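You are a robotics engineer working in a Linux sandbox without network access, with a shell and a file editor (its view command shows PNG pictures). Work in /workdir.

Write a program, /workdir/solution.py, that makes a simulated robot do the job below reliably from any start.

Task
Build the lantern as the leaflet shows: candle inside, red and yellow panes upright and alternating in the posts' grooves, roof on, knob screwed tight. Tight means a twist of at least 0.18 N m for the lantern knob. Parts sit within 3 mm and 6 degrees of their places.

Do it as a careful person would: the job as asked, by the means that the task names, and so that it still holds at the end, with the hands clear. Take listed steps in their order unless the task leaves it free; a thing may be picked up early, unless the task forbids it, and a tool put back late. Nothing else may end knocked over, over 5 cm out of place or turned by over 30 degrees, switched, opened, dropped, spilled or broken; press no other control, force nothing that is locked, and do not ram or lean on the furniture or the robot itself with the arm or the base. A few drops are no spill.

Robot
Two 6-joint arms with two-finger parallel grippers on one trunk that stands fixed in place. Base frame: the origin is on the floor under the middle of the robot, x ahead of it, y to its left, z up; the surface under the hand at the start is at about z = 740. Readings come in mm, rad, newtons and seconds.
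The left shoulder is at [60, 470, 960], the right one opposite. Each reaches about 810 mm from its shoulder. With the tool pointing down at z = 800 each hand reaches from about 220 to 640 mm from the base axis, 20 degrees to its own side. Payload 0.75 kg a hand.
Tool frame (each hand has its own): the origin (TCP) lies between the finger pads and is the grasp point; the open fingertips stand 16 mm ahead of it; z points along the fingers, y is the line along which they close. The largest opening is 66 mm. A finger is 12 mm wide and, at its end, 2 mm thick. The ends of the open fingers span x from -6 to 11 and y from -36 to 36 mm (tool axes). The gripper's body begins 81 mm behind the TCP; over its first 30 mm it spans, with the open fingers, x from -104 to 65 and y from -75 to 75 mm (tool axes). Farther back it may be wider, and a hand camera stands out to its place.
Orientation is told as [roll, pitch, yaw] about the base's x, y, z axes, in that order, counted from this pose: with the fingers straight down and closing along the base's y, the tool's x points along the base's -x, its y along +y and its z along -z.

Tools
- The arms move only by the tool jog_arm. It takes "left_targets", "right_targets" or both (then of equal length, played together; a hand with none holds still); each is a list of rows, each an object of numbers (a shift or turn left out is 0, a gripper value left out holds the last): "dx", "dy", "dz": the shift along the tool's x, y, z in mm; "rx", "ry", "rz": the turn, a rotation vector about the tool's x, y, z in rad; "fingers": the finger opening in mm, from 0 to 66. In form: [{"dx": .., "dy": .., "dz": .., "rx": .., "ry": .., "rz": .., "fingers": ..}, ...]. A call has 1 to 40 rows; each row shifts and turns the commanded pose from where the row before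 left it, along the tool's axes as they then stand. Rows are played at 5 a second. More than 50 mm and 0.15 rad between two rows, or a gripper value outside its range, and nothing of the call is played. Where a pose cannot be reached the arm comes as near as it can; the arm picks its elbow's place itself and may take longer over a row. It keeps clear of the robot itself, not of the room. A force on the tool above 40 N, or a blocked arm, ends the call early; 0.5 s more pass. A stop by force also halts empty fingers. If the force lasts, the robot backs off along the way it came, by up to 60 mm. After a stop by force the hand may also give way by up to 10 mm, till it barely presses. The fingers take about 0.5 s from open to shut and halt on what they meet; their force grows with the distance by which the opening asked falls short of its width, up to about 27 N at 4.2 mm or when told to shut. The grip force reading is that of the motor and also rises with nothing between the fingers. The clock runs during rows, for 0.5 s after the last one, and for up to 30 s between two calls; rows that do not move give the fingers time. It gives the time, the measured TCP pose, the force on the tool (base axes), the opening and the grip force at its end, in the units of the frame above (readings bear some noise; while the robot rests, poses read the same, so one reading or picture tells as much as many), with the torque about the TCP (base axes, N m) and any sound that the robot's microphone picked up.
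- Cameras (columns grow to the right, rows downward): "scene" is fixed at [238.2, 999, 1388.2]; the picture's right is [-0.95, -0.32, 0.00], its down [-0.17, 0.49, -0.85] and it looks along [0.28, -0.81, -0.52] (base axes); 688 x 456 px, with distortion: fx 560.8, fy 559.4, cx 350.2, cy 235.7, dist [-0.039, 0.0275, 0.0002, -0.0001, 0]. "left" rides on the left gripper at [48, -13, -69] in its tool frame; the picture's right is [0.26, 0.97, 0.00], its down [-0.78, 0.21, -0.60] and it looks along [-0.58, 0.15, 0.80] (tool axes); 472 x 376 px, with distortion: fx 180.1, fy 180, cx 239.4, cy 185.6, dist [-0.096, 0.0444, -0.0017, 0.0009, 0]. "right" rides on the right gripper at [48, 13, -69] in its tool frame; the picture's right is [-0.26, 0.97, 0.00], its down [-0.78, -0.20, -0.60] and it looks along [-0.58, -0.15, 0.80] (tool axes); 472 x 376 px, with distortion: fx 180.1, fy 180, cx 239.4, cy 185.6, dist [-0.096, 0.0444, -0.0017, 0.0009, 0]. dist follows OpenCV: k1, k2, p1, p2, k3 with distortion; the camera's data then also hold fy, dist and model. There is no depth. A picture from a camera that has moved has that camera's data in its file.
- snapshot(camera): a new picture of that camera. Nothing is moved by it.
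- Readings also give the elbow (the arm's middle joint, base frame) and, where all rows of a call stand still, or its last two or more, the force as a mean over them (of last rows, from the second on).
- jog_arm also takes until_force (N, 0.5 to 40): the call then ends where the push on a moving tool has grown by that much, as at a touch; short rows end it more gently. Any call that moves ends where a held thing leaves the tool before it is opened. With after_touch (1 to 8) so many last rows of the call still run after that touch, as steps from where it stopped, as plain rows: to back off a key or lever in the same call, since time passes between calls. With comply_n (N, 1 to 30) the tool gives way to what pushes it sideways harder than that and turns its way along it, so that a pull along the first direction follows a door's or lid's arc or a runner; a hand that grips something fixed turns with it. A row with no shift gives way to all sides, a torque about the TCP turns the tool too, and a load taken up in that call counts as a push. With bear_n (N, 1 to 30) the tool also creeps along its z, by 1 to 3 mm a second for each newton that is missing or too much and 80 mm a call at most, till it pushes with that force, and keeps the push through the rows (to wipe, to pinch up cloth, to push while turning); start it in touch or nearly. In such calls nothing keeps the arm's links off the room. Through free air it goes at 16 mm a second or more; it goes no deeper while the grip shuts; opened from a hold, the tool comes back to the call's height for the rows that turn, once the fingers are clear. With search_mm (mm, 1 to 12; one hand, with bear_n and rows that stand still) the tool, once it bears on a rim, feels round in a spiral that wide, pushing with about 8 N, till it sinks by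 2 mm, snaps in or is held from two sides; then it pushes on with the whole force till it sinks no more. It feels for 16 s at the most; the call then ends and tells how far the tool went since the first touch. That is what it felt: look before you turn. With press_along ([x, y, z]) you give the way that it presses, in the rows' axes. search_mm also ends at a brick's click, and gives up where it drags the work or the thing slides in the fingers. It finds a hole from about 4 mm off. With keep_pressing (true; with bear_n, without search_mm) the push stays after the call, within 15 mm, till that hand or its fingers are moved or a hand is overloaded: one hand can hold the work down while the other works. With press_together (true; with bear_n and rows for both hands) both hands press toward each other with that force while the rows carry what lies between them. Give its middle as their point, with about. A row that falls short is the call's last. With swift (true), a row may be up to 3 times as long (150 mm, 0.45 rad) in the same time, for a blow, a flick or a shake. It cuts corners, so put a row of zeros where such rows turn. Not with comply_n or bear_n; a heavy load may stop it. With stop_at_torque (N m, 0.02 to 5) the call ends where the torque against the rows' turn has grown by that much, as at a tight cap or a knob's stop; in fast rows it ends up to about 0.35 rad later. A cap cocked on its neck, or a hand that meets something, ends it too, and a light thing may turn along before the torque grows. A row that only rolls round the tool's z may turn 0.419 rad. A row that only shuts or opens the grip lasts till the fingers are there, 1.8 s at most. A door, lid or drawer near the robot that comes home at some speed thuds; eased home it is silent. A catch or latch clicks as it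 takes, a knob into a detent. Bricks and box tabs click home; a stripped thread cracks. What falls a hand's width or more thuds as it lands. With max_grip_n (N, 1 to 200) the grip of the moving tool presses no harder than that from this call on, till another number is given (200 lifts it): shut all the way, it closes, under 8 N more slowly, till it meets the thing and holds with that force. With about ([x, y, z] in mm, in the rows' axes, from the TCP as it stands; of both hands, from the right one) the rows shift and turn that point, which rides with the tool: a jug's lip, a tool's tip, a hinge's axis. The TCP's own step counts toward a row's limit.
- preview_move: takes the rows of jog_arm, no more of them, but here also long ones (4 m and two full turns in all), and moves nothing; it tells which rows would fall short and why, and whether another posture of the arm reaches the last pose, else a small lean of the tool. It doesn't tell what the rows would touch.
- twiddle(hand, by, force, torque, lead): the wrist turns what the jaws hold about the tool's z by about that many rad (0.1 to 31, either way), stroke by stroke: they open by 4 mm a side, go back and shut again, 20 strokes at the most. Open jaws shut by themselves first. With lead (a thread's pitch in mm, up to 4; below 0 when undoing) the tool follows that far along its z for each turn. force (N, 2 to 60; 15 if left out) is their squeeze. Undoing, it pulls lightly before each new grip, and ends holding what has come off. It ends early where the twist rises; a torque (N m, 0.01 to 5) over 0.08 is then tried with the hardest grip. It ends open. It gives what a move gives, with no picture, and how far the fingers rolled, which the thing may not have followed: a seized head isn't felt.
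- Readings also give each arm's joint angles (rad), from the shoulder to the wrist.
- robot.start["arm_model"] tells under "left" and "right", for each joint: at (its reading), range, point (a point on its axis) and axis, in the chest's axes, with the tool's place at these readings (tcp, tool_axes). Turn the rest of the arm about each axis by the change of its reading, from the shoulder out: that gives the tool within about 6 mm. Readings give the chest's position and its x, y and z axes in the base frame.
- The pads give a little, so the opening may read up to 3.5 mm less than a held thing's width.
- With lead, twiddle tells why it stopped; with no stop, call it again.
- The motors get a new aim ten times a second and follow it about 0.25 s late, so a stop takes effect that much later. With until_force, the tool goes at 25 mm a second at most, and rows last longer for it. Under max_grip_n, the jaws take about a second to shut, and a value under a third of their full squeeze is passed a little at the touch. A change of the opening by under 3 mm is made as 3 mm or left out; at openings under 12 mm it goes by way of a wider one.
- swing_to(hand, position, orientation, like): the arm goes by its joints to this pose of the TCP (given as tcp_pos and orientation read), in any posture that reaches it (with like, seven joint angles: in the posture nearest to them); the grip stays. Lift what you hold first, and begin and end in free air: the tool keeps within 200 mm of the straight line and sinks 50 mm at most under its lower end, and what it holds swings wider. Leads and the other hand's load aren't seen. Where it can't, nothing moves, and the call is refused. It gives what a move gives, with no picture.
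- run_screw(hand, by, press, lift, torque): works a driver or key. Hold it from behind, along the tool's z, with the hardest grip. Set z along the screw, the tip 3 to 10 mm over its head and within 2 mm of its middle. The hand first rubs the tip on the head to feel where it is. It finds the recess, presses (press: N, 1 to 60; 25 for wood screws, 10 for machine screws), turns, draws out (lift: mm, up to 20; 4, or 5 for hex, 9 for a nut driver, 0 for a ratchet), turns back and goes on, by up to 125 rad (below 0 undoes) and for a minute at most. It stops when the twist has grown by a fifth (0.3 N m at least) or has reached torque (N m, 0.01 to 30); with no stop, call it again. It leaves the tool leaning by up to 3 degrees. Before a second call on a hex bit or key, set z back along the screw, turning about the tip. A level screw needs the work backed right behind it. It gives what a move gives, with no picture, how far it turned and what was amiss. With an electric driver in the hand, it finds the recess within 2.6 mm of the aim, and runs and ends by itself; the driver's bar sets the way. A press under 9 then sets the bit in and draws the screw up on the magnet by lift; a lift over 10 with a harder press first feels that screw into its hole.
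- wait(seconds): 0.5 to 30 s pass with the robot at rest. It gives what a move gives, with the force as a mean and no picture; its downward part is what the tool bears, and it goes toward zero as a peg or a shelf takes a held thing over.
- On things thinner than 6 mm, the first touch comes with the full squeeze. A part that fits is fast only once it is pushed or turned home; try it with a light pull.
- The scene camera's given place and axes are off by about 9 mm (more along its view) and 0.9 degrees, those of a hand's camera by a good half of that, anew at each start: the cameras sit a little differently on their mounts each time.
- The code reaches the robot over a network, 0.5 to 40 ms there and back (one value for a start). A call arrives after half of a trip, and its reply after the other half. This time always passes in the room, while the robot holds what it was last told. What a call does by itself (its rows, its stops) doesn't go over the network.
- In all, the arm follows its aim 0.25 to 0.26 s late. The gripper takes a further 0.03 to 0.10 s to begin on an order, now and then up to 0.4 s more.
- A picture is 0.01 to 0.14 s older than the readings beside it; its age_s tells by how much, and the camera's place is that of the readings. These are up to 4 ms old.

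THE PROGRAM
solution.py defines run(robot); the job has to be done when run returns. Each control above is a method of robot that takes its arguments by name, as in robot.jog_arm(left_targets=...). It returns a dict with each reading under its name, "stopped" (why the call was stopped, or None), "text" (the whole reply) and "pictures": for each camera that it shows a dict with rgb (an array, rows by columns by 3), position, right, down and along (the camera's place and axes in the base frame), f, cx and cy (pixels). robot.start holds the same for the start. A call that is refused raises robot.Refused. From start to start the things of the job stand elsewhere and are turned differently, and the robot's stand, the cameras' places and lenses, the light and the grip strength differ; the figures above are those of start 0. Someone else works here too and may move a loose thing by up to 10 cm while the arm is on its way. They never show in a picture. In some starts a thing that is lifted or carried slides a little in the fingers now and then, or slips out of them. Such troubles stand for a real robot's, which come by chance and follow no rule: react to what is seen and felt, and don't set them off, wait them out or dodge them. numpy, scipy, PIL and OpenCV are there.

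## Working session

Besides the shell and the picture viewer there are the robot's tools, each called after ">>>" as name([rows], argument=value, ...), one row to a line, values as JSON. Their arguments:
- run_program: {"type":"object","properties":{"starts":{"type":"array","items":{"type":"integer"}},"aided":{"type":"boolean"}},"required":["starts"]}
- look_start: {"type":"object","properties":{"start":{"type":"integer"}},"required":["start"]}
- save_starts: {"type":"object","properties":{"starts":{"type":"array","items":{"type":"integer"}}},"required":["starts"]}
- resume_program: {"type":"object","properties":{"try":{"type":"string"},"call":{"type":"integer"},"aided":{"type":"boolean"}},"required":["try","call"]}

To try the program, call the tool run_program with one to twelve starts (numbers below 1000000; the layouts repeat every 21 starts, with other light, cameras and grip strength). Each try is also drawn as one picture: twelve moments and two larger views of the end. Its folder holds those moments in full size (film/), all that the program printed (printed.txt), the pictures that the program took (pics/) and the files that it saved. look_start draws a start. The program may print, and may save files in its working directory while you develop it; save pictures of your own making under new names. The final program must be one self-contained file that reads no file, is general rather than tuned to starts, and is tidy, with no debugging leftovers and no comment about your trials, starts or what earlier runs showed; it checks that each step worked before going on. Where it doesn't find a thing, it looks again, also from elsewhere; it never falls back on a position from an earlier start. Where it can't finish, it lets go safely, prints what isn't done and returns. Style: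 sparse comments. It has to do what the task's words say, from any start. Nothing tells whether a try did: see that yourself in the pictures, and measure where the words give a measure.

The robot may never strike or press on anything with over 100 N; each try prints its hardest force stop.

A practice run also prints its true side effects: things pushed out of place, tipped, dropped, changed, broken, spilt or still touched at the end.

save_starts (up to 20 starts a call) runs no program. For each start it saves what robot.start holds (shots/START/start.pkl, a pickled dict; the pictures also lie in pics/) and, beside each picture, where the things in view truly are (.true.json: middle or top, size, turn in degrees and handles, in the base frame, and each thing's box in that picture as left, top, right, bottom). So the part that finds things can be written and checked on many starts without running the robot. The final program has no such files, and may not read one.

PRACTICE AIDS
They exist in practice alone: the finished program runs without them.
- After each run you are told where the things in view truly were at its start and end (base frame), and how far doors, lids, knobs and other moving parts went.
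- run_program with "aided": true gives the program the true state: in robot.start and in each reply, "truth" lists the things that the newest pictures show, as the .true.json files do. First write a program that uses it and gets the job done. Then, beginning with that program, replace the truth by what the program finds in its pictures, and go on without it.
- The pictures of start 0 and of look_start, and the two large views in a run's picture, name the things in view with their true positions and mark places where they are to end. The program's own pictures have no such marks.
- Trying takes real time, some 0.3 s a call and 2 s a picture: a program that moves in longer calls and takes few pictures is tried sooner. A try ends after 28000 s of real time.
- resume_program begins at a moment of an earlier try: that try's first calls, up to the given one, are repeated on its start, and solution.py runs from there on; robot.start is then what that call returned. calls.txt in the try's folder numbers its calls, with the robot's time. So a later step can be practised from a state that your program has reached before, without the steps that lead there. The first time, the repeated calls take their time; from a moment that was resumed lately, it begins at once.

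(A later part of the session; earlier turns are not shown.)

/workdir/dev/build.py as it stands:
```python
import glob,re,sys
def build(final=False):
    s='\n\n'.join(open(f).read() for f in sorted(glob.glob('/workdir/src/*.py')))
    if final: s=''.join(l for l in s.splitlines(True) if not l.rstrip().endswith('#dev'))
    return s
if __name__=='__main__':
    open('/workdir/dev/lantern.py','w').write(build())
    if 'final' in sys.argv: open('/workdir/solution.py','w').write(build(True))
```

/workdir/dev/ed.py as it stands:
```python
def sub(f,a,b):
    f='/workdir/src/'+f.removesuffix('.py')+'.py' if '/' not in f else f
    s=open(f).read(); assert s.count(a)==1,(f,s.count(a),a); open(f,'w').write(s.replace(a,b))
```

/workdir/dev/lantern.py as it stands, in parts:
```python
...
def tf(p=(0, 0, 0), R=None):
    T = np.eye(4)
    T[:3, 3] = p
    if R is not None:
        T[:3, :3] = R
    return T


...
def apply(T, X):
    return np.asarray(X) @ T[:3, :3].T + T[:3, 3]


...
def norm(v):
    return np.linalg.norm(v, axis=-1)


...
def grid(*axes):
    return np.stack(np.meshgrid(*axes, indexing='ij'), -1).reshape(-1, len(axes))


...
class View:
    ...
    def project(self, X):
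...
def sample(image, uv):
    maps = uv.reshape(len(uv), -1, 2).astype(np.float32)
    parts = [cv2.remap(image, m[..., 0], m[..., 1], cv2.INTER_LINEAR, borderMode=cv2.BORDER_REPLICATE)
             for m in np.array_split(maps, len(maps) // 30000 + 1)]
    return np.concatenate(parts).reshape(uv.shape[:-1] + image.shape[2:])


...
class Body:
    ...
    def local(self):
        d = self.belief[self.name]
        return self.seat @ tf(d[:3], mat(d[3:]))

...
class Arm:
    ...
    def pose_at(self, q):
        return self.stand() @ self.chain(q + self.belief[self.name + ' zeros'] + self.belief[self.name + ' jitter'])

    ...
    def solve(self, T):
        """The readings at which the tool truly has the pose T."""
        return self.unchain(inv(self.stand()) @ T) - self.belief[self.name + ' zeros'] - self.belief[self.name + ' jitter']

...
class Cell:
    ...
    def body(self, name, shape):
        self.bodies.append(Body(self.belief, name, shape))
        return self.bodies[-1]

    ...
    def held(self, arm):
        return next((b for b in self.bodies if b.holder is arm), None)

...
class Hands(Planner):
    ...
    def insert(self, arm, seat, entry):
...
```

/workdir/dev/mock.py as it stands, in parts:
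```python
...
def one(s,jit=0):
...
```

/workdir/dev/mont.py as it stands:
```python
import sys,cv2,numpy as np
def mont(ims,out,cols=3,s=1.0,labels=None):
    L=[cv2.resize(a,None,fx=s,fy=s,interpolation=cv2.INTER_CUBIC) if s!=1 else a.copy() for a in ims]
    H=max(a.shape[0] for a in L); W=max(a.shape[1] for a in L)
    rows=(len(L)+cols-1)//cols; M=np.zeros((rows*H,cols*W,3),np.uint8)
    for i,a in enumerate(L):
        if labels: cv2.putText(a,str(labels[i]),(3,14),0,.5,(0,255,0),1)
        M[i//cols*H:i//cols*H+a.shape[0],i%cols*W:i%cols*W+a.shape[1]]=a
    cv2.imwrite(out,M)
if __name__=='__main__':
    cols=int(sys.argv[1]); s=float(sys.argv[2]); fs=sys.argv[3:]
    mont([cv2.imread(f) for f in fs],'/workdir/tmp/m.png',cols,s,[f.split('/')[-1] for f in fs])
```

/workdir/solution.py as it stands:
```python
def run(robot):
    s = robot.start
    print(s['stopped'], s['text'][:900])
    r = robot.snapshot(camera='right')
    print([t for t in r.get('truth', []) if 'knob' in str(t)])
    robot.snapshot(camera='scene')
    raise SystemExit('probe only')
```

>>> resume_program(try="044_start47", call=448, aided=true)

```text
start 47: the program crashed; ended at 1017 s after 2 calls; force stops 0; side effects: lantern knob is still touched; picture: runs/045_start47/film.png
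truly, at the start (base frame, mm): lantern base middle [446.0, 83.0, 840.0], turned -160.0 degrees; battery candle middle [681.0, 83.0, 775.0], turned -178.0 degrees; lantern post middle [401.0, 359.0, 811.0], turned -178.0 degrees; lantern post middle [403.0, 304.0, 811.0], turned -178.0 degrees; lantern post middle [404.0, 249.0, 811.0], turned -178.0 degrees; lantern post middle [451.0, 360.0, 811.0], turned -178.0 degrees; lantern post middle [453.0, 305.0, 811.0], turned -178.0 degrees; lantern post middle [454.0, 250.0, 811.0], turned -178.0 degrees; yellow lantern pane middle [588.0, -196.0, 802.0], turned -102.0 degrees; red lantern pane middle [568.0, -286.0, 802.0], turned -102.0 degrees; yellow lantern pane middle [549.0, -377.0, 802.0], turned -102.0 degrees; red lantern pane middle [651.0, -209.0, 802.0], turned -102.0 degrees; yellow lantern pane middle [631.0, -300.0, 802.0], turned -102.0 degrees; red lantern pane middle [611.0, -391.0, 802.0], turned -102.0 degrees; lantern roof middle [639.0, 379.0, 768.0], turned 89.0 degrees; lantern knob middle [416.0, -78.0, 754.0], turned -40.0 degrees
truly, at the end (base frame, mm): lantern base middle [438.0, 514.0, 840.0], turned -122.0 degrees; battery candle middle [438.0, 514.0, 805.0], turned 152.0 degrees; lantern post middle [405.0, 577.0, 817.0], turned 119.0 degrees; lantern post middle [472.0, 450.0, 817.0], turned -63.0 degrees; lantern post middle [510.0, 511.0, 817.0], turned -4.0 degrees; lantern post middle [476.0, 575.0, 817.0], turned 58.0 degrees; lantern post middle [366.0, 516.0, 817.0], turned 178.0 degrees; lantern post middle [400.0, 453.0, 817.0], turned -122.0 degrees; red lantern pane middle [492.0, 481.0, 824.0], turned -122.0 degrees; lantern roof middle [439.0, 514.0, 900.0], turned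 118.0 degrees; lantern knob middle [414.0, -80.0, 777.0], turned -109.0 degrees; post holder middle [427.0, 305.0, 752.0], turned -88.0 degrees; pane holder middle [602.0, -294.0, 751.0], turned -102.0 degrees
None time: 1016.9
left_tcp_pos: [431.6, 511.4, 964.6]
left_orientation: [-0.014, -0.258, 0.33]
left_wrist_force: [-0.5, 0.8, -5.6]
left_moment: [-0.01, -0.13, 0.01]
left_grip_width: 47.2
left_grip_force: 0.0
left_joint angles: [-0.086, -0.056, 0.0, 1.984, -0.058, 0.96, 0.267]
left_elbow: [102.0, 474.0, 1263.0]
right_tcp_pos: [402.7, -60.1, 790.4]
right_orientation: [0.031, 0.724, 2.522]
right_wrist_force: [3.8, 8.8, -6.5]
right_moment: [0.11, -0.06, 0.05]
right_grip_width: 28.1
right_grip_force: 25.0
right_joint angles: [1.119, 0.972, 0.0, 1.084, -0.728, 1.346, -1.126]
right_elbow: [183.0, -217.1, 1079.9]
right joints allow a turn about the tool's z of: [4.189, -1.92]
chest position: [0.1, 0.0, 960.1]
chest axes: [[1.0, 0.0, 0.0], [0.0, 1.0, 0.0], [0.0, 0.0, 1.0]]
[{'name': 'lantern knob', 'centre': [414.0, -80.0, 777.0], 'size': [29.0, 29.0, 40.0], 'yaw': -109.0, 'tilt': 90, 'foot_top_z': [762.0, 792.0]}]
probe only
```

```bash
cd /workdir; ls runs/045_start47/pics | tail; P=runs/045_start47/pics; python3 dev/mont.py 1 2 $(ls $P/*right.png | tail -1); sed -n 244,262p runs/043_start69/out.txt | cut -c1-260
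```

```text
497_right.json
497_right.png
498_scene.json
498_scene.png
STEP mount_knob call 472
fetch knob 8.9 r110>l0 [485. 605. 934.]
   shut n=483 t=1106 err=[ 1.5 -0.4  0.1] w=27.7
   STOP 484 jog_arm stopped in row 6 (right hand): the held thing left the tool; the commanded pose is now the measured one
  TROUBLE 484 the knob is not where it was @mount_knob/mount/fit/fetch/move/moved
    spot knob 0.88@[437.  41.] 0.88@[438.  42.] 0.80@[437.  42.]
    spot knob 0.75@[437.  42.] 0.75@[437.  42.] 0.59@[438.  43.]
    watch base:0.82/372 knob:1.00/22 post r:0.89/92 pane r:0.99/205 []
STEP mount_knob call 496
fetch knob 10.9 r-110>l0 [485. 605. 934.]
   shut n=504 t=1160 err=[0.4 1.1 1.3] w=27.6
   shut n=520 t=1189 err=[ 0.4 -0.9  0.6] w=27.6
   over (0, 0) t=1208 tip=[ 1.7 -3.8 11.8] rot=[-0.2 -0.2 -0.3] Fz=1.1 inhand=[-0.4  0.1  2.2 -0.2  0.9  0.1] fit=0.77/82
   over (0, 0) t=1211 tip=[ 1.5  2.9 10.5] rot=[-0.  -0.   0.6] Fz=4.1 inhand=[-0.4  0.1  2.4 -0.3  0.8  0. ] fit=0.77/86
   over (0, 0) t=1214 tip=[ 1.3 -2.  10.4] rot=[-0.1 -0.  -0.1] Fz=3.1 inhand=[-0.4 -0.   2.4 -0.5  0.7 -0.1] fit=0.65/83
   tried    t=1215 tip=[-0.3 -0.6  2.2] rot=[-0.2  0.2  0.2] Fz=8.2
   home     t=1216 tip=[ 0.2 -0.7  2.1] rot=[-0.3 -0.1  0.2] Fz=12.6
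   seated knob [-0.3 -1.6  5. ] 0.69/99
    watch base:0.81/387 post r:0.97/92 pane r:1.00/92 []
```

View /workdir/tmp/m.png

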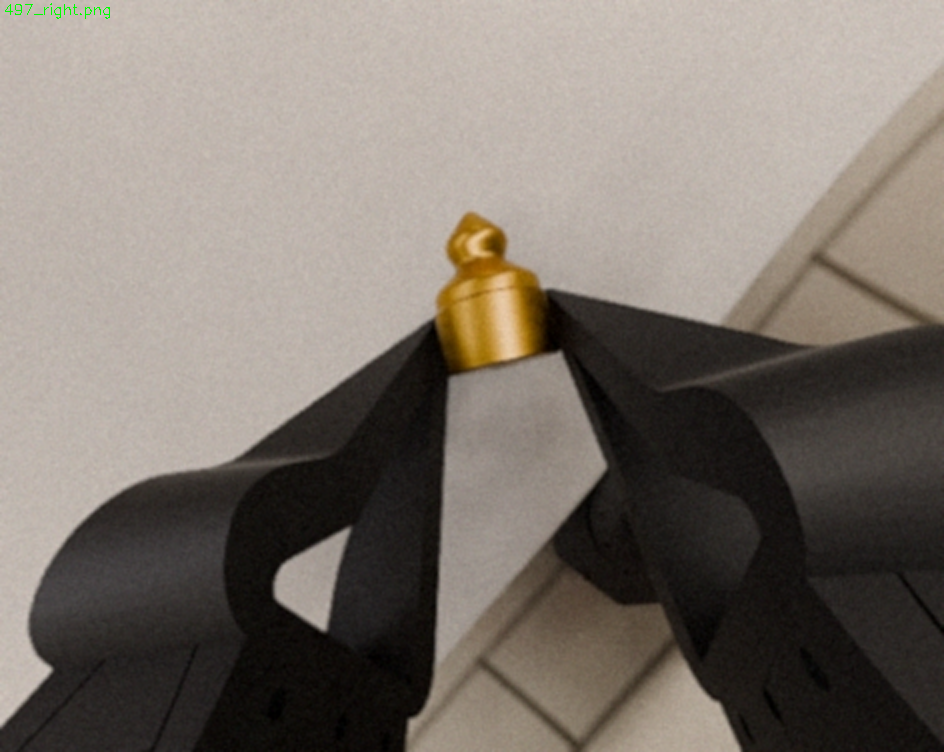

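```bash
cd /workdir && cp dev/fallback_044.py solution.py && cat dev/mock.py dev/ed.py && grep -n "span" src/*.py | cut -c1-170
```

```text
import os; os.environ['OMP_NUM_THREADS']=os.environ['OPENBLAS_NUM_THREADS']='1'
from dbg import *; import lay,sys,io,contextlib,traceback
class Fake:
    Refused=Exception
    def __init__(s,st): s.start=st
rows=[0]
def follow(a,path,fingers=None,**k):
    a.q=np.array(path[-1]); rows[0]+=len(path)+3
    if fingers is not None: a.opening=fingers
def grip(a,o): a.opening=o if o else a.want; rows[0]+=6
Arm.follow=follow; Arm.grip=grip; Arm.settle=lambda *a,**k:True
LN.st=LN.sp=lambda *a:None
tk=Job.take
def take(c,b,p,*a,**k): p.arm.want=p.hold.width; return tk(c,b,p,*a,**k)
Job.take=take; Job.look=Job.sight=lambda *a,**k:[]
def roll(a,x,step,**k): a.q=a.q+[0,0,0,0,0,x]; return 'torque' if k else None
Arm.roll=roll; Arm.torque=lambda a:.3+a.q[5]*9; Job.watch=lambda c,l:None
gk=Job.grip_knob
def grip_knob(c,a,r): a.want=28; c.knob.put(c.base,lift(KNOB_SEAT)); return gk(c,a,r)
Job.grip_knob=grip_knob
def one(s,jit=0):
    c=Job(Fake(pickle.load(open(f'/workdir/shots/{s}/start.pkl','rb')))); from_truth(c,lay.things(s)); rows[0]=0
    for a in c.arms: a.q=a.joints_for(leaning((330,a.side*520,1050),0,0))
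    out=io.StringIO(); t0=time.time(); res='ok'
    with contextlib.redirect_stdout(out):
        try:
            for n in range(30):
                if not c.undone(): break
                step=c.next_step()
                step()
            else: res='LOOP'
        except Trouble as e: res=f'FAIL {step.__name__} {e} @'+'/'.join(f'{f.name}' for f in traceback.extract_tb(e.__traceback__)[2:]).replace('take/take','take')
    L=out.getvalue().splitlines()
    def short(l):
        w=l.replace('[',' ').replace(']',' ').split()
        if w[0]!='fetch': return l if w[0]=='site' else ''
        n=w[1]; cost,ch=w[-5:-3]
        if (n=='post' and float(cost)<3) or (n=='pane' and float(cost)<7) or (n=='roof' and float(cost)<2): return ''
        return f"{n}:{cost}/{ch}"+(f"@{w[-3]}{w[-2]}" if float(w[-1])<760 and n!='base' else '')
    print(s,res,f'cpu{time.time()-t0:.0f} move{rows[0]/5:.0f}s |',' '.join(filter(None,map(short,L))),flush=True)
if __name__=='__main__':
    from multiprocessing import Pool
    S=[int(a) for a in sys.argv[1:]] or range(20)
    with Pool(2) as p: p.map(one,S,1)
def sub(f,a,b):
    f='/workdir/src/'+f.removesuffix('.py')+'.py' if '/' not in f else f
    s=open(f).read(); assert s.count(a)==1,(f,s.count(a),a); open(f,'w').write(s.replace(a,b))
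src/e_space.py:30:        wall = np.array([[-1, 0, 0], UP]), np.array([-240, TABLE_Z + ROD_TOP] if cell.span is None else [-cell.wall(), 1150])
src/f_cell.py:16:        self.bodies, self.span, self.tried, self.alarms, self.mishaps = [], None, [], [], Counter()
src/f_cell.py:62:        return self.span[1, 0] + 60
src/f_cell.py:66:        low, high = self.span + [[-50, -150], [90, 200]]
src/f_find.py:138:        if self.span is not None:
src/f_find.py:297:        self.span = np.array([X.min(0), X.max(0)])
src/h_skills.py:57:            on_table = ends[k, 0, 3] > self.span[0, 0] + 45
src/h_skills.py:121:            if gaps[1:].min() > min(gaps[0], 4) and (path[-1].min(0) > self.span[0] - 10).all():
src/i_job.py:60:        (x0, y0), (x1, y1) = self.span
src/i_job.py:80:        (x0, y0), (x1, y1) = self.span
```

```bash
cd /workdir && cat > dev/m8.py <<'EOF'
from mock import *
import mock
stat={}
f0=Arm.follow
cur=[None]
def follow(a,path,fingers=None,**k):
    c=cur[0]; b=c and c.held(a)
    if b:
        x=np.array([apply(a.pose_at(q)@b.local(),b.shape.corners.mean(0))[0] for q in path])-c.span[0,0]
        stat.setdefault(b.name.split()[0],[]).extend(x)
    return f0(a,path,fingers,**k)
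Arm.follow=follow
fe=Job.fetch; meet=[]
def fetch(c,plan):
    cur[0]=c
    for g in plan.grasps[1:]:
        m=(plan.body.name[:4],tuple(int(v) for v in apply(g.meeting,plan.body.shape.corners.mean(0)).round(-1)),round(float(plan.cost),1))
        if m[:2] not in [x[:2] for x in meet]: meet.append(m)
    return fe(c,plan)
Job.fetch=fetch
def two(s):
    stat.clear(); meet.clear()
    o=io.StringIO()
    with contextlib.redirect_stdout(o): one(s)
    print(' '.join(o.getvalue().split()[:4]),'front',int(cur[0].span[0,0]),' '.join(f'{k}:{min(v):.0f}/{(np.array(v)<10).mean():.2f}' for k,v in stat.items() if k in('pane','knob','post','candle')),' '.join(f'{n}{p}{c}'.replace(' ','') for n,p,c in meet),flush=True)
if __name__=='__main__':
    from multiprocessing import Pool
    with Pool(2) as p: p.map(two,[int(a) for a in sys.argv[1:]] or range(20),1)
EOF
cd dev && timeout 570 python3 m8.py 0 1 2 3 4 5 6 7 8 9 10 11 12 13 2>&1 | cut -c1-260
```

```text
0 ok cpu55 move669s front 327 candle:102/0.00 post:32/0.00 pane:-7/0.02 knob:102/0.00 cand(470,-100,1020)7.9 pane(340,120,1010)6.3 knob(480,120,1040)6.9
1 ok cpu60 move673s front 303 candle:17/0.00 post:34/0.00 pane:17/0.00 knob:88/0.00 pane(340,120,1010)5.9 pane(320,-100,1000)6.9 knob(390,-90,1050)7.2
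2 ok cpu32 move684s front 273 candle:82/0.00 post:-37/0.06 pane:14/0.00 knob:82/0.00 pane(410,0,1010)6.6 pane(410,120,1010)5.8 knob(480,120,1040)9.1
3 ok cpu33 move668s front 353 candle:82/0.00 post:15/0.00 pane:-59/0.12 knob:82/0.00 pane(330,120,920)6.9 pane(320,-100,1000)7.2 knob(480,120,1040)7.9
4 ok cpu50 move764s front 339 candle:82/0.00 post:15/0.00 pane:1/0.02 knob:-17/0.22 pane(340,120,1010)5.7 pane(410,0,1010)6.6 knob(320,-90,970)7.0
5 ok cpu59 move796s front 352 candle:82/0.00 post:-109/0.05 pane:-11/0.04 knob:-35/0.22 pane(340,120,1010)5.7 knob(390,-90,1050)6.7
6 ok cpu75 move816s front 375 candle:62/0.00 post:28/0.00 pane:-34/0.09 knob:-73/0.25 pane(340,120,1010)5.6 knob(320,-90,970)8.8
7 ok cpu59 move668s front 324 candle:18/0.00 post:-56/0.20 pane:-39/0.11 knob:62/0.00 pane(340,120,1010)6.4 pane(410,0,1010)6.9 pane(320,-100,1000)7.3 knob(390,-90,1050)6.7
8 ok cpu78 move751s front 366 candle:52/0.00 post:-19/0.07 pane:-2/0.09 knob:50/0.00 pane(410,120,930)6.5 pane(390,-90,1000)9.5 pane(460,-90,920)9.5 knob(480,120,1040)9.8
9 ok cpu110 move811s front 463 candle:3/0.02 post:-163/0.38 pane:-168/0.35 knob:-141/0.36 cand(470,-100,1020)8.0 pane(340,120,1010)5.7 pane(330,120,920)6.4 knob(320,-90,970)8.9
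11 ok cpu62 move718s front 365 candle:5/0.04 post:-114/0.27 pane:-79/0.19 knob:-48/0.28 pane(340,120,1010)6.3 pane(320,-100,1000)7.1 knob(340,120,1030)8.2
10 ok cpu123 move720s front 309 candle:88/0.00 post:21/0.00 pane:-100/0.05 knob:17/0.00 cand(400,-90,1020)7.4 pane(340,120,1010)6.1 pane(320,-100,1000)7.1 knob(330,-110,1030)15.3 knob(470,-90,1050)15.3
13 ok cpu37 move662s front 320 candle:82/0.00 post:-68/0.04 pane:-6/0.01 knob:82/0.00 pane(320,-100,1000)6.6 pane(340,120,1010)5.9 knob(480,120,1040)10.2
12 ok cpu101 move799s front 378 candle:13/0.00 post:-105/0.05 pane:-149/0.29 knob:13/0.00 cand(400,0,1010)10.9 pane(340,120,1010)5.7 pane(330,120,920)6.3 knob(390,-90,1050)7.9
```

```bash
cd /workdir && python3 - <<'EOF'
import sys; sys.path.insert(0,'dev')
from ed import sub
sub('f_cell','''    def floor_gaps(self, points, ignore):''','''    def brink(self, X):
        """From 0 to 1, how easily a thing that is held at these points would fall past the table's front edge."""
        return np.clip((self.span[0, 0] + 80 - X[..., 0]) / 110, 0, 1)

    def floor_gaps(self, points, ignore):''')
sub('g_plans','guess, best = (1 - M[:, 2, 2]) / 2, (np.inf, None)','guess, best = (1 - M[:, 2, 2]) / 2 + 1.5 * self.brink(M[:, :3, 3]), (np.inf, None)')
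sub('g_plans','grid((330, 400, 470), (-110','grid((330, 400, 470, 530), (-110')
sub('h_skills','''            T, cost = tf(shift) @ G, norm(shift) / 250
            q = arm.solve(T)''','''            T = tf(shift) @ G
            q, cost = arm.solve(T), norm(shift) / 250 + .6 * self.brink(T[:3, 3])''')
EOF
python3 dev/build.py && cd dev && timeout 575 python3 m8.py 0 1 2 3 4 5 6 7 8 9 10 11 12 13 2>&1 | cut -c1-260
```

```text
1 ok cpu38 move675s front 303 candle:17/0.00 post:34/0.00 pane:53/0.00 knob:88/0.00 pane(410,120,1010)5.9 pane(390,-100,1000)7.0 knob(390,-90,1050)7.2
0 ok cpu47 move664s front 327 candle:102/0.00 post:32/0.00 pane:-7/0.01 knob:102/0.00 cand(470,-100,1020)7.9 pane(410,120,1010)6.5 knob(480,120,1040)6.9
2 ok cpu33 move691s front 273 candle:82/0.00 post:12/0.00 pane:14/0.00 knob:82/0.00 pane(410,0,1010)6.6 pane(410,120,1010)5.8 knob(480,120,1040)9.1
3 ok cpu31 move651s front 353 candle:82/0.00 post:15/0.00 pane:7/0.00 knob:82/0.00 pane(480,10,1010)7.1 pane(470,-90,930)7.2 knob(480,120,1040)7.9
4 ok cpu39 move694s front 339 candle:82/0.00 post:15/0.00 pane:21/0.00 knob:78/0.00 pane(480,10,1010)5.9 pane(410,10,1010)6.5 knob(460,10,970)7.0
5 ok cpu42 move781s front 352 candle:82/0.00 post:11/0.00 pane:28/0.00 knob:-2/0.11 pane(480,10,1010)5.9 knob(460,-90,970)6.8
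6 ok cpu30 move789s front 375 candle:62/0.00 post:28/0.00 pane:11/0.00 knob:16/0.00 pane(480,10,1010)5.8 knob(460,10,970)8.8
7 ok cpu34 move669s front 324 candle:18/0.00 post:-45/0.15 pane:1/0.06 knob:62/0.00 pane(410,120,1010)6.5 pane(410,0,1010)6.9 pane(400,-90,1010)7.3 knob(390,-90,1050)6.8
8 ok cpu58 move757s front 366 candle:52/0.00 post:-19/0.07 pane:-2/0.08 knob:50/0.00 pane(490,0,1010)6.6 pane(480,30,1010)9.7 pane(460,-90,920)9.5 knob(480,120,1040)9.8
9 ok cpu49 move762s front 463 candle:72/0.00 post:1/0.06 pane:-128/0.11 knob:66/0.00 cand(540,10,1010)8.2 pane(550,10,1010)5.9 pane(540,10,930)6.6 knob(530,20,960)9.2
11 ok cpu48 move674s front 365 candle:5/0.04 post:-114/0.18 pane:-69/0.04 knob:62/0.00 pane(480,10,1010)6.5 pane(480,20,1010)7.3 pane(470,-90,930)7.7 knob(480,10,1030)8.3
10 ok cpu119 move727s front 309 candle:88/0.00 post:28/0.00 pane:-60/0.04 knob:87/0.00 cand(400,-90,1020)7.4 pane(410,120,1010)6.2 pane(390,-100,1000)7.2 knob(400,-110,950)15.3 knob(530,20,1050)15.3
12 ok cpu98 move722s front 378 candle:63/0.00 post:-105/0.05 pane:-59/0.04 knob:82/0.00 cand(470,10,1010)11.0 pane(480,10,1010)5.9 knob(460,-90,970)8.0
13 ok cpu51 move657s front 320 candle:82/0.00 post:12/0.00 pane:11/0.00 knob:82/0.00 pane(390,-100,1000)6.6 pane(410,10,1010)6.0 knob(480,120,1040)10.2
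```

```bash
cd /workdir && python3 dev/build.py final && python3 dev/lint.py && sed -n 1570,1580p solution.py
```

```text
unused def __len__
unused def __getitem__
unused def __lt__
long [1581]


def hints(view, colour, scene, X):
    """For points in the room: 1 if the picture shows the colour there, -1 if it does not, 0 if it cannot tell."""
    depth, due = view.render(scene)
    like, akin = (np.max([likeness(image, tint) for tint in TINTS[colour]], 0) for image in (view.img, due))
    if colour == WOOD:
        like = np.maximum(like * (view.img.max(-1) < .8), np.clip((.5 - view.img.max(-1)) / .12, 0, 1))
    like = cv2.morphologyEx(like.astype(np.float32), cv2.MORPH_CLOSE, np.ones((5, 5)))
    akin = cv2.dilate(np.nan_to_num(akin, nan=1).astype(np.float32), np.ones((5, 5))) > 0
    uv = view.project(X)
```

```bash
cd /workdir && cat src/f_finds.py | sed -n 1,140p
```

```text
# ---------------------------------------------------------------- finding what has fallen

VOXEL = 5.0
PROBES = grid((-1, 0, 1), (-1, 0, 1), np.linspace(-1, 1, 7))
# The characters on the panes, row by row from the top.
PRINTS = {
    RED: '4442122222124 3475368888995 2466335544553 6888746556752 3335535201552 0024214555652 2366423444552 '
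         '5787665454574 6765354243374 2344145465574 1255254354474 3366367777784 4454354322354',
    YELLOW: '3344433863345 3268767866788 3235435743455 3226556544455 2355346433345 2475664335765 2101663224751 '
            '2246863444686 3596652222666 3330574444741 3321673333851 4322796777962 4333542222542'}
# A pane that lies flat mirrors the lamps and looks pale.
TINTS = {RED: [(1, .48, .42)], YELLOW: [(1.1, .97, .76), (1, .6, .5)], WOOD: [WOOD]}


def hints(view, colour, scene, X):
    """For points in the room: 1 if the picture shows the colour there, -1 if it does not, 0 if it cannot tell."""
    depth, due = view.render(scene)
    like, akin = (np.max([likeness(image, tint) for tint in TINTS[colour]], 0) for image in (view.img, due))
    if colour == WOOD:
        like = np.maximum(like * (view.img.max(-1) < .8), np.clip((.5 - view.img.max(-1)) / .12, 0, 1))
    like = cv2.morphologyEx(like.astype(np.float32), cv2.MORPH_CLOSE, np.ones((5, 5)))
    akin = cv2.dilate(np.nan_to_num(akin, nan=1).astype(np.float32), np.ones((5, 5))) > 0
    uv = view.project(X)
    value, front = sample(np.dstack([np.where(akin, np.minimum(2 * like - 1, 0), 2 * like - 1), cv2.erode(depth, np.ones((5, 5)))]), uv).T
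    return value * view.sees(uv) * (apply(inv(view.T), X)[:, 2] < front + 8)


def carve(views, shape, scene, centre, size, allowed):
    """The (score, pose) at which a slender shape, leaning any way, best fills the space that shows its colour."""
    axes = [np.arange(a - size, a + size, VOXEL) for a in centre[:2]] + [TABLE_Z + np.arange(-VOXEL, 170, VOXEL) + 2]
    X = grid(*axes)
    votes = np.array([hints(view, shape.solids[0].colour, scene, X) for view in views])
    value = np.where((X[:, 2] > TABLE_Z) & allowed(X), votes.sum(0) / (np.abs(votes).sum(0) + 1), -1)
    volume, half = value.reshape([len(a) for a in axes]), shape.corners.max(0) - shape.middle
    inner, outer = PROBES * np.maximum(half - 4, 0), PROBES[np.abs(PROBES).max(1) == 1] * (half + 12)
    rng, seeds = np.random.default_rng(0), X[value > .3]
    if not len(seeds):
        return 0.0, None

    def filled(points):
        cells = (np.einsum('nij,kj->ink', R.as_matrix(), points) + (P - X[0]).T[..., None]) / VOXEL
        return map_coordinates(volume, cells, order=1, cval=-1).mean(1)

    P, R = rng.choice(seeds, 30000), Rotation.random(30000, rng)
    for spread in 14 * .72 ** np.arange(10):
        score = filled(inner) - np.maximum(filled(outer) + .4, 0) - (P[:, 2] - TABLE_Z) / 1000
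        best = np.argsort(-score)[:100].repeat(30)
        found = score[best[0]], tf(P[best[0]], R[best[0]].as_matrix()) @ tf(-shape.middle)
        noise = rng.normal(0, spread, (len(best), 6)) * rng.random((len(best), 1))
        P, R = P[best] + noise[:, :3], Rotation.from_rotvec(noise[:, 3:] / 40) * R[best]
    return found


def end_over_end(shape):
    return tf(shape.middle) @ turn(ry(np.pi)) @ tf(-shape.middle)


def uprightness(views, pane):
    """Above 0 if the print on a pane stands the right way up."""
    colour, T, total = pane.shape.solids[0].colour, pane.pose(), 0.0
    due = cv2.resize(np.array([list(row) for row in PRINTS[colour].split()], np.float32), (26, 26))
    for view in views:
        ray = apply(inv(T), view.T[:3, 3]) - pane.shape.middle
        side = -np.sign(ray[1])
        X = grid(np.linspace(14, -14, 32), (-1.5 * side,), side * np.linspace(-14, 14, 32))[:, ::-1] + pane.shape.middle
        uv = view.project(apply(T, X))
        if view.sees(uv).all():
            green = sample(view.img, uv)[:, 1].reshape(32, 32) * (1 if colour == RED else -1)
            ink = green - cv2.GaussianBlur(green, (0, 0), 2.5)
            match = [cv2.matchTemplate(ink, d, cv2.TM_CCOEFF_NORMED).max() for d in (due, cv2.flip(due, -1))]
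            total += (match[0] - match[1]) * (ray[1] / (ray @ ray)) ** 2
            print('    print', np.round(match, 2), round(abs(ray[1]) / (ray @ ray) * view.f[0], 2))  #dev
    return total


def gold_faces(views, post):
    """How gold each of a post's six faces looks, less a half; 0 for those that are not seen."""
    T, total, weights = post.pose(), np.zeros(6), np.zeros(6)
    for view in views:
        eye = view.T[:3, 3]
        for k, face in enumerate(T @ turns(6)):
            X = apply(face, grid((9,), (0,), np.arange(14, 100, 6)))
            uv = view.project(X)
            weight = np.maximum(unit(eye - X) @ face[:3, 0] - .3, 0) * view.sees(uv) * np.minimum(view.f[0] / norm(eye - X), 1)
            total[k] += weight @ (likeness(sample(view.img, uv), GOLD) - .5)
            weights[k] += weight.sum()
    return total / (weights + 2)


class Rescue(Lookout):
    def pin_fallen(self, views, body, T):
        """Fits a fallen part's edges, each way round in which it may lie, and keeps the best."""
        belief, x, P, tries = self.belief, self.belief.x, self.belief.P, []
        rolls = turns(12)[:6] if body in self.posts else turns(1)
        ends = [np.eye(4), end_over_end(body.shape)] if body in self.posts else [np.eye(4)]
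        for pose in [T @ end @ roll for end in ends for roll in rolls]:
            belief.x, belief.P, fits = x.copy(), P.copy(), []
            body.put(None, pose)
            body.loosen([3, 3, 5, .05, .05, .1], pose @ tf(body.shape.middle))
            for view in views:
                self.take_in(view, [body])
                fits.append((body.fit, body.points + 1e-6))
            tries.append((np.average(np.array(fits)[:, 0], weights=np.array(fits)[:, 1]), belief.x, belief.P, pose))
        print('    pinned', body.name, np.round([t[0] for t in tries], 2))  #dev
        fit, belief.x, belief.P, body.seat = max(tries, key=first)
        body.seat = lift(max(TABLE_Z - apply(body.pose(), body.shape.corners)[:, 2].min(), 0)) @ body.seat
        return fit > .5

    def find_fallen(self, body):
        """Looks for a post or a pane below where it slipped, then farther and farther around."""
        drop, shunned, self.tried = np.r_[body.middle()[:2], TABLE_Z], [(0, 0, 0)], []
        self.stand_back()
        views = [self.look_around([])]

        def allowed(X):
            return self.within_bounds(X) & (cdist(X, shunned).min(1) > 30)

        def shows(centre, size):
            score, T = carve(views, body.shape, self.scene_without(body), centre, size, allowed)
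            print('    carve', body.name, round(score, 2), T is not None and apply(T, body.shape.middle).round())  #dev
            if score > .15:
                body.put(None, T)
            return score > .15

        for shift, size in [((0, 0), 120), ((0, 0), 180), ((0, 0), 240), *product(ring(190, 6), [160])]:
            place = drop + [*shift, 0]
            views += [self.glance(place, body) for _ in range(2 if len(views) > 1 else 3)]
            if shows(place, size):
                close = [self.glance(body.middle(), body, close=True) for _ in range(3)]
                views += close
                if shows(body.middle(), 110) and self.pin_fallen(close, body, body.pose()):
                    if body in self.panes and uprightness(close, body) < 0:
                        body.put(None, body.pose() @ end_over_end(body.shape), SEATED * 3)
                    body.missing = False
                    return
                shunned.append(body.middle())
        body.put(None, tf(drop))
        raise Trouble(f'the {body.name} cannot be found')
```

```bash
cd /workdir && python3 - <<'EOF'
import sys; sys.path.insert(0,'dev')
from ed import sub
sub('f_finds','''    uv = view.project(X)
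    value, front = sample(np.dstack([np.where(akin, np.minimum(2 * like - 1, 0), 2 * like - 1), cv2.erode(depth, np.ones((5, 5)))]), uv).T
''','''    uv, vote = view.project(X), np.where(akin, np.minimum(2 * like - 1, 0), 2 * like - 1)
    value, front = sample(np.dstack([vote, cv2.erode(depth, np.ones((5, 5)))]), uv).T
''')
EOF
python3 dev/build.py final && python3 dev/lint.py
```

```text
unused def __len__
unused def __getitem__
unused def __lt__
long []
```

>>> run_program(starts=[53,55,56,57,114,68])

```text
start 53: the program ran to its end; ended at 1176 s after 577 calls; force stops 0; side effects: none; picture: runs/046_start53/film.png
truly, at the start (base frame, mm): lantern base middle [527.0, 123.0, 840.0], turned 177.0 degrees; battery candle middle [382.0, -131.0, 775.0], turned -89.0 degrees; lantern post middle [400.0, 403.0, 811.0], turned 178.0 degrees; lantern post middle [398.0, 348.0, 811.0], turned 178.0 degrees; lantern post middle [396.0, 293.0, 811.0], turned 178.0 degrees; lantern post middle [450.0, 401.0, 811.0], turned 178.0 degrees; lantern post middle [448.0, 346.0, 811.0], turned 178.0 degrees; lantern post middle [446.0, 291.0, 811.0], turned 178.0 degrees; yellow lantern pane middle [500.0, -96.0, 802.0], turned -104.0 degrees; red lantern pane middle [478.0, -187.0, 802.0], turned -104.0 degrees; yellow lantern pane middle [456.0, -277.0, 802.0], turned -104.0 degrees; red lantern pane middle [562.0, -112.0, 802.0], turned -104.0 degrees; yellow lantern pane middle [540.0, -202.0, 802.0], turned -104.0 degrees; red lantern pane middle [518.0, -292.0, 802.0], turned -104.0 degrees; lantern roof middle [608.0, 379.0, 768.0], turned -93.0 degrees; lantern knob middle [707.0, -224.0, 754.0], turned 29.0 degrees
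truly, at the end (base frame, mm): lantern base middle [439.0, 130.0, 840.0], turned 138.0 degrees; lantern post middle [424.0, 59.0, 817.0], turned -102.0 degrees; lantern post middle [492.0, 81.0, 817.0], turned -42.0 degrees; lantern post middle [370.0, 108.0, 817.0], turned -162.0 degrees; yellow lantern pane middle [397.0, 84.0, 824.0], turned -43.0 degrees; red lantern pane middle [459.0, 70.0, 824.0], turned 18.0 degrees; lantern roof middle [440.0, 129.0, 900.0], turned -102.0 degrees; lantern knob middle [439.0, 130.0, 948.0], turned -146.0 degrees; post holder middle [423.0, 347.0, 752.0], turned -92.0 degrees

start 55: the program ran to its end; ended at 1575 s after 605 calls; force stops 0; side effects: lantern knob on the floor; picture: runs/046_start55/film.png
truly, at the start (base frame, mm): lantern base middle [524.0, 31.0, 840.0], turned 178.0 degrees; battery candle middle [648.0, -121.0, 775.0], turned 68.0 degrees; lantern post middle [352.0, 303.0, 811.0], turned -165.0 degrees; lantern post middle [367.0, 250.0, 811.0], turned -165.0 degrees; lantern post middle [381.0, 197.0, 811.0], turned -165.0 degrees; lantern post middle [400.0, 317.0, 811.0], turned -165.0 degrees; lantern post middle [415.0, 263.0, 811.0], turned -165.0 degrees; lantern post middle [429.0, 210.0, 811.0], turned -165.0 degrees; yellow lantern pane middle [366.0, -179.0, 802.0], turned -64.0 degrees; red lantern pane middle [407.0, -263.0, 802.0], turned -64.0 degrees; yellow lantern pane middle [447.0, -347.0, 802.0], turned -64.0 degrees; red lantern pane middle [424.0, -152.0, 802.0], turned -64.0 degrees; yellow lantern pane middle [464.0, -236.0, 802.0], turned -64.0 degrees; red lantern pane middle [505.0, -319.0, 802.0], turned -64.0 degrees; lantern roof middle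 [606.0, 289.0, 768.0], turned 180.0 degrees; lantern knob middle [625.0, -295.0, 754.0], turned -94.0 degrees
truly, at the end (base frame, mm): lantern base middle [404.0, 57.0, 840.0], turned 129.0 degrees; lantern post middle [378.0, -10.0, 817.0], turned -112.0 degrees; lantern post middle [359.0, 113.0, 817.0], turned 130.0 degrees; lantern post middle [333.0, 45.0, 817.0], turned -171.0 degrees; lantern post middle [475.0, 68.0, 817.0], turned 10.0 degrees; lantern post middle [430.0, 124.0, 817.0], turned 69.0 degrees; lantern post middle [449.0, 1.0, 817.0], turned -51.0 degrees; yellow lantern pane middle [395.0, 118.0, 824.0], turned 9.0 degrees; red lantern pane middle [452.0, 95.0, 824.0], turned -51.0 degrees; yellow lantern pane middle [356.0, 17.0, 824.0], turned -51.0 degrees; red lantern pane middle [413.0, -5.0, 824.0], turned 9.0 degrees; lantern roof middle [404.0, 57.0, 900.0], turned 129.0 degrees; post holder middle [391.0, 257.0, 752.0], turned -75.0 degrees; pane holder middle [437.0, -249.0, 751.0], turned -64.0 degrees
Not done: knob, tightening; the knob cannot be found.

start 56: the program ran to its end; ended at 1173 s after 529 calls; force stops 0; side effects: none; picture: runs/046_start56/film.png
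truly, at the start (base frame, mm): lantern base middle [633.0, 238.0, 840.0], turned -119.0 degrees; battery candle middle [435.0, 282.0, 775.0], turned -15.0 degrees; lantern post middle [390.0, 462.0, 811.0], turned -177.0 degrees; lantern post middle [393.0, 407.0, 811.0], turned -177.0 degrees; lantern post middle [396.0, 352.0, 811.0], turned -177.0 degrees; lantern post middle [440.0, 465.0, 811.0], turned -177.0 degrees; lantern post middle [443.0, 410.0, 811.0], turned -177.0 degrees; lantern post middle [446.0, 355.0, 811.0], turned -177.0 degrees; yellow lantern pane middle [382.0, 28.0, 802.0], turned -93.0 degrees; red lantern pane middle [377.0, -65.0, 802.0], turned -93.0 degrees; yellow lantern pane middle [372.0, -158.0, 802.0], turned -93.0 degrees; red lantern pane middle [446.0, 25.0, 802.0], turned -93.0 degrees; yellow lantern pane middle [441.0, -68.0, 802.0], turned -93.0 degrees; red lantern pane middle [436.0, -161.0, 802.0], turned -93.0 degrees; lantern roof middle [640.0, 579.0, 768.0], turned 90.0 degrees; lantern knob middle [607.0, -119.0, 754.0], turned 20.0 degrees
truly, at the end (base frame, mm): lantern base middle [421.0, 627.0, 840.0], turned 149.0 degrees; lantern post middle [421.0, 699.0, 817.0], turned 90.0 degrees; lantern post middle [484.0, 662.0, 817.0], turned 28.0 degrees; lantern post middle [359.0, 663.0, 817.0], turned 149.0 degrees; yellow lantern pane middle [453.0, 680.0, 824.0], turned -31.0 degrees; red lantern pane middle [390.0, 681.0, 824.0], turned -150.0 degrees; lantern roof middle [421.0, 627.0, 900.0], turned 90.0 degrees; lantern knob middle [421.0, 627.0, 948.0], turned -77.0 degrees; post holder middle [417.0, 408.0, 752.0], turned -87.0 degrees; red red date dish middle [471.0, -786.0, 762.0], turned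 2.0 degrees

start 57: the program ran to its end; ended at 1086 s after 548 calls; force stops 0; side effects: none; picture: runs/046_start57/film.png
truly, at the start (base frame, mm): lantern base middle [526.0, 251.0, 840.0], turned 168.0 degrees; battery candle middle [633.0, 12.0, 775.0], turned 110.0 degrees; lantern post middle [373.0, 536.0, 811.0], turned 173.0 degrees; lantern post middle [366.0, 482.0, 811.0], turned 173.0 degrees; lantern post middle [358.0, 427.0, 811.0], turned 173.0 degrees; lantern post middle [422.0, 530.0, 811.0], turned 173.0 degrees; lantern post middle [415.0, 475.0, 811.0], turned 173.0 degrees; lantern post middle [408.0, 421.0, 811.0], turned 173.0 degrees; yellow lantern pane middle [416.0, 25.0, 802.0], turned -71.0 degrees; red lantern pane middle [447.0, -62.0, 802.0], turned -71.0 degrees; yellow lantern pane middle [478.0, -150.0, 802.0], turned -71.0 degrees; red lantern pane middle [477.0, 46.0, 802.0], turned -71.0 degrees; yellow lantern pane middle [507.0, -41.0, 802.0], turned -71.0 degrees; red lantern pane middle [538.0, -129.0, 802.0], turned -71.0 degrees; lantern roof middle [579.0, 497.0, 768.0], turned 85.0 degrees; lantern knob middle [384.0, -241.0, 754.0], turned -83.0 degrees
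truly, at the end (base frame, mm): lantern base middle [463.0, 258.0, 840.0], turned 150.0 degrees; lantern post middle [463.0, 330.0, 817.0], turned 89.0 degrees; lantern roof middle [464.0, 258.0, 900.0], turned 29.0 degrees; lantern knob middle [463.0, 258.0, 948.0], turned -102.0 degrees; post holder middle [390.0, 478.0, 752.0], turned -97.0 degrees; red red date dish middle [471.0, -786.0, 762.0], turned 2.0 degrees

start 114: the program ran to its end; ended at 1587 s after 777 calls; force stops 0; side effects: none; picture: runs/046_start114/film.png
truly, at the start (base frame, mm): lantern base middle [578.0, -15.0, 840.0], turned -110.0 degrees; battery candle middle [721.0, -214.0, 775.0], turned -169.0 degrees; lantern post middle [500.0, 284.0, 811.0], turned 180.0 degrees; lantern post middle [500.0, 229.0, 811.0], turned 180.0 degrees; lantern post middle [500.0, 174.0, 811.0], turned 180.0 degrees; lantern post middle [550.0, 283.0, 811.0], turned 180.0 degrees; lantern post middle [550.0, 228.0, 811.0], turned 180.0 degrees; lantern post middle [550.0, 173.0, 811.0], turned 180.0 degrees; yellow lantern pane middle [500.0, -228.0, 802.0], turned -94.0 degrees; red lantern pane middle [493.0, -321.0, 802.0], turned -94.0 degrees; yellow lantern pane middle [486.0, -414.0, 802.0], turned -94.0 degrees; red lantern pane middle [564.0, -233.0, 802.0], turned -94.0 degrees; yellow lantern pane middle [557.0, -325.0, 802.0], turned -94.0 degrees; red lantern pane middle [550.0, -418.0, 802.0], turned -94.0 degrees; lantern roof middle [714.0, 258.0, 768.0], turned -83.0 degrees; lantern knob middle [646.0, -256.0, 754.0], turned -55.0 degrees
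truly, at the end (base frame, mm): lantern roof middle [539.0, 427.0, 900.0], turned -61.0 degrees; lantern knob middle [539.0, 427.0, 948.0], turned -127.0 degrees; pane holder middle [528.0, -323.0, 751.0], turned -94.0 degrees

start 68: the program ran to its end; ended at 1322 s after 619 calls; force stops 0; side effects: none; picture: runs/046_start68/film.png
truly, at the start (base frame, mm): lantern base middle [446.0, 83.0, 840.0], turned -160.0 degrees; battery candle middle [681.0, 83.0, 775.0], turned -178.0 degrees; lantern post middle [401.0, 359.0, 811.0], turned -178.0 degrees; lantern post middle [403.0, 304.0, 811.0], turned -178.0 degrees; lantern post middle [404.0, 249.0, 811.0], turned -178.0 degrees; lantern post middle [451.0, 360.0, 811.0], turned -178.0 degrees; lantern post middle [453.0, 305.0, 811.0], turned -178.0 degrees; lantern post middle [454.0, 250.0, 811.0], turned -178.0 degrees; yellow lantern pane middle [588.0, -196.0, 802.0], turned -102.0 degrees; red lantern pane middle [568.0, -286.0, 802.0], turned -102.0 degrees; yellow lantern pane middle [549.0, -377.0, 802.0], turned -102.0 degrees; red lantern pane middle [651.0, -209.0, 802.0], turned -102.0 degrees; yellow lantern pane middle [631.0, -300.0, 802.0], turned -102.0 degrees; red lantern pane middle [611.0, -391.0, 802.0], turned -102.0 degrees; lantern roof middle [639.0, 379.0, 768.0], turned 89.0 degrees; lantern knob middle [416.0, -78.0, 754.0], turned -40.0 degrees
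truly, at the end (base frame, mm): lantern base middle [437.0, 513.0, 840.0], turned 61.0 degrees; lantern post middle [400.0, 575.0, 817.0], turned 119.0 degrees; lantern post middle [472.0, 576.0, 817.0], turned 62.0 degrees; lantern post middle [365.0, 512.0, 817.0], turned -179.0 degrees; yellow lantern pane middle [435.0, 575.0, 824.0], turned -179.0 degrees; red lantern pane middle [382.0, 543.0, 824.0], turned -119.0 degrees; lantern roof middle [437.0, 513.0, 900.0], turned 121.0 degrees; lantern knob middle [437.0, 513.0, 948.0], turned -99.0 degrees; post holder middle [428.0, 305.0, 752.0], turned -88.0 degrees
```

```bash
cd /workdir; cp solution.py dev/fallback_046.py; grep -n "wait\|swing" runs/046_start55/calls.txt | tr '\n' ';'; echo; for s in 53 56 57 114 68; do echo $s $(grep "wait\|swing" runs/046_start$s/calls.txt | tr '\n' ';'); done; for s in 20 43 44 45 47 52; do echo $s $(grep "wait\|swing" runs/044_start$s/calls.txt | head -8 | tr '\n' ';'); done; grep -l "held thing left" runs/*/out.txt | tr '\n' ' '
```

```text
1:1 0.9 s swing_to;3:3 6.4 s swing_to;53:53 151.5 s wait;428:428 905.2 s wait;429:429 906.5 s swing_to;450:450 996.7 s wait;472:472 1076.8 s wait;494:494 1156.8 s wait;516:516 1235.2 s wait;538:538 1315.4 s wait;560:560 1395.7 s wait;582:582 1482.9 s wait;
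53 1 0.9 s swing_to;3 8.0 s swing_to;545 1133.6 s swing_to;
56 1 0.9 s swing_to;3 10.3 s swing_to;370 860.3 s wait;497 1133.9 s swing_to;
57 1 0.9 s swing_to;3 9.8 s swing_to;516 1045.5 s swing_to;
114 1 1.4 s swing_to;3 6.5 s swing_to;369 802.3 s wait;430 922.6 s wait;490 1036.0 s wait;747 1548.8 s swing_to;
68 1 0.9 s swing_to;3 8.0 s swing_to;587 1285.2 s swing_to;
20 1 0.9 s swing_to;3 8.6 s swing_to;577 1206.8 s swing_to;
43 1 0.9 s swing_to;3 9.6 s swing_to;522 1119.8 s swing_to;552 1153.3 s wait;553 1154.1 s swing_to;568 1172.4 s swing_to;
44 1 0.9 s swing_to;3 6.3 s swing_to;531 1106.6 s swing_to;
45 1 0.9 s swing_to;3 8.2 s swing_to;521 1113.2 s swing_to;
47 1 0.9 s swing_to;3 7.3 s swing_to;450 1023.4 s wait;451 1024.2 s swing_to;472 1078.0 s wait;495 1140.2 s wait;518 1202.5 s wait;541 1265.9 s wait;
52 1 0.9 s swing_to;3 4.6 s swing_to;380 810.8 s wait;389 836.5 s wait;533 1149.5 s swing_to;
runs/026_start4/out.txt runs/027_start10/out.txt runs/027_start7/out.txt runs/028_start12/out.txt runs/030_start3/out.txt runs/031_start13/out.txt runs/032_start31/out.txt runs/032_start37/out.txt runs/033_start22/out.txt runs/033_start33/out.txt runs/037_start48/out.txt runs/037_start49/out.txt runs/043_start69/out.txt runs/043_start70/out.txt runs/043_start93/out.txt 
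```

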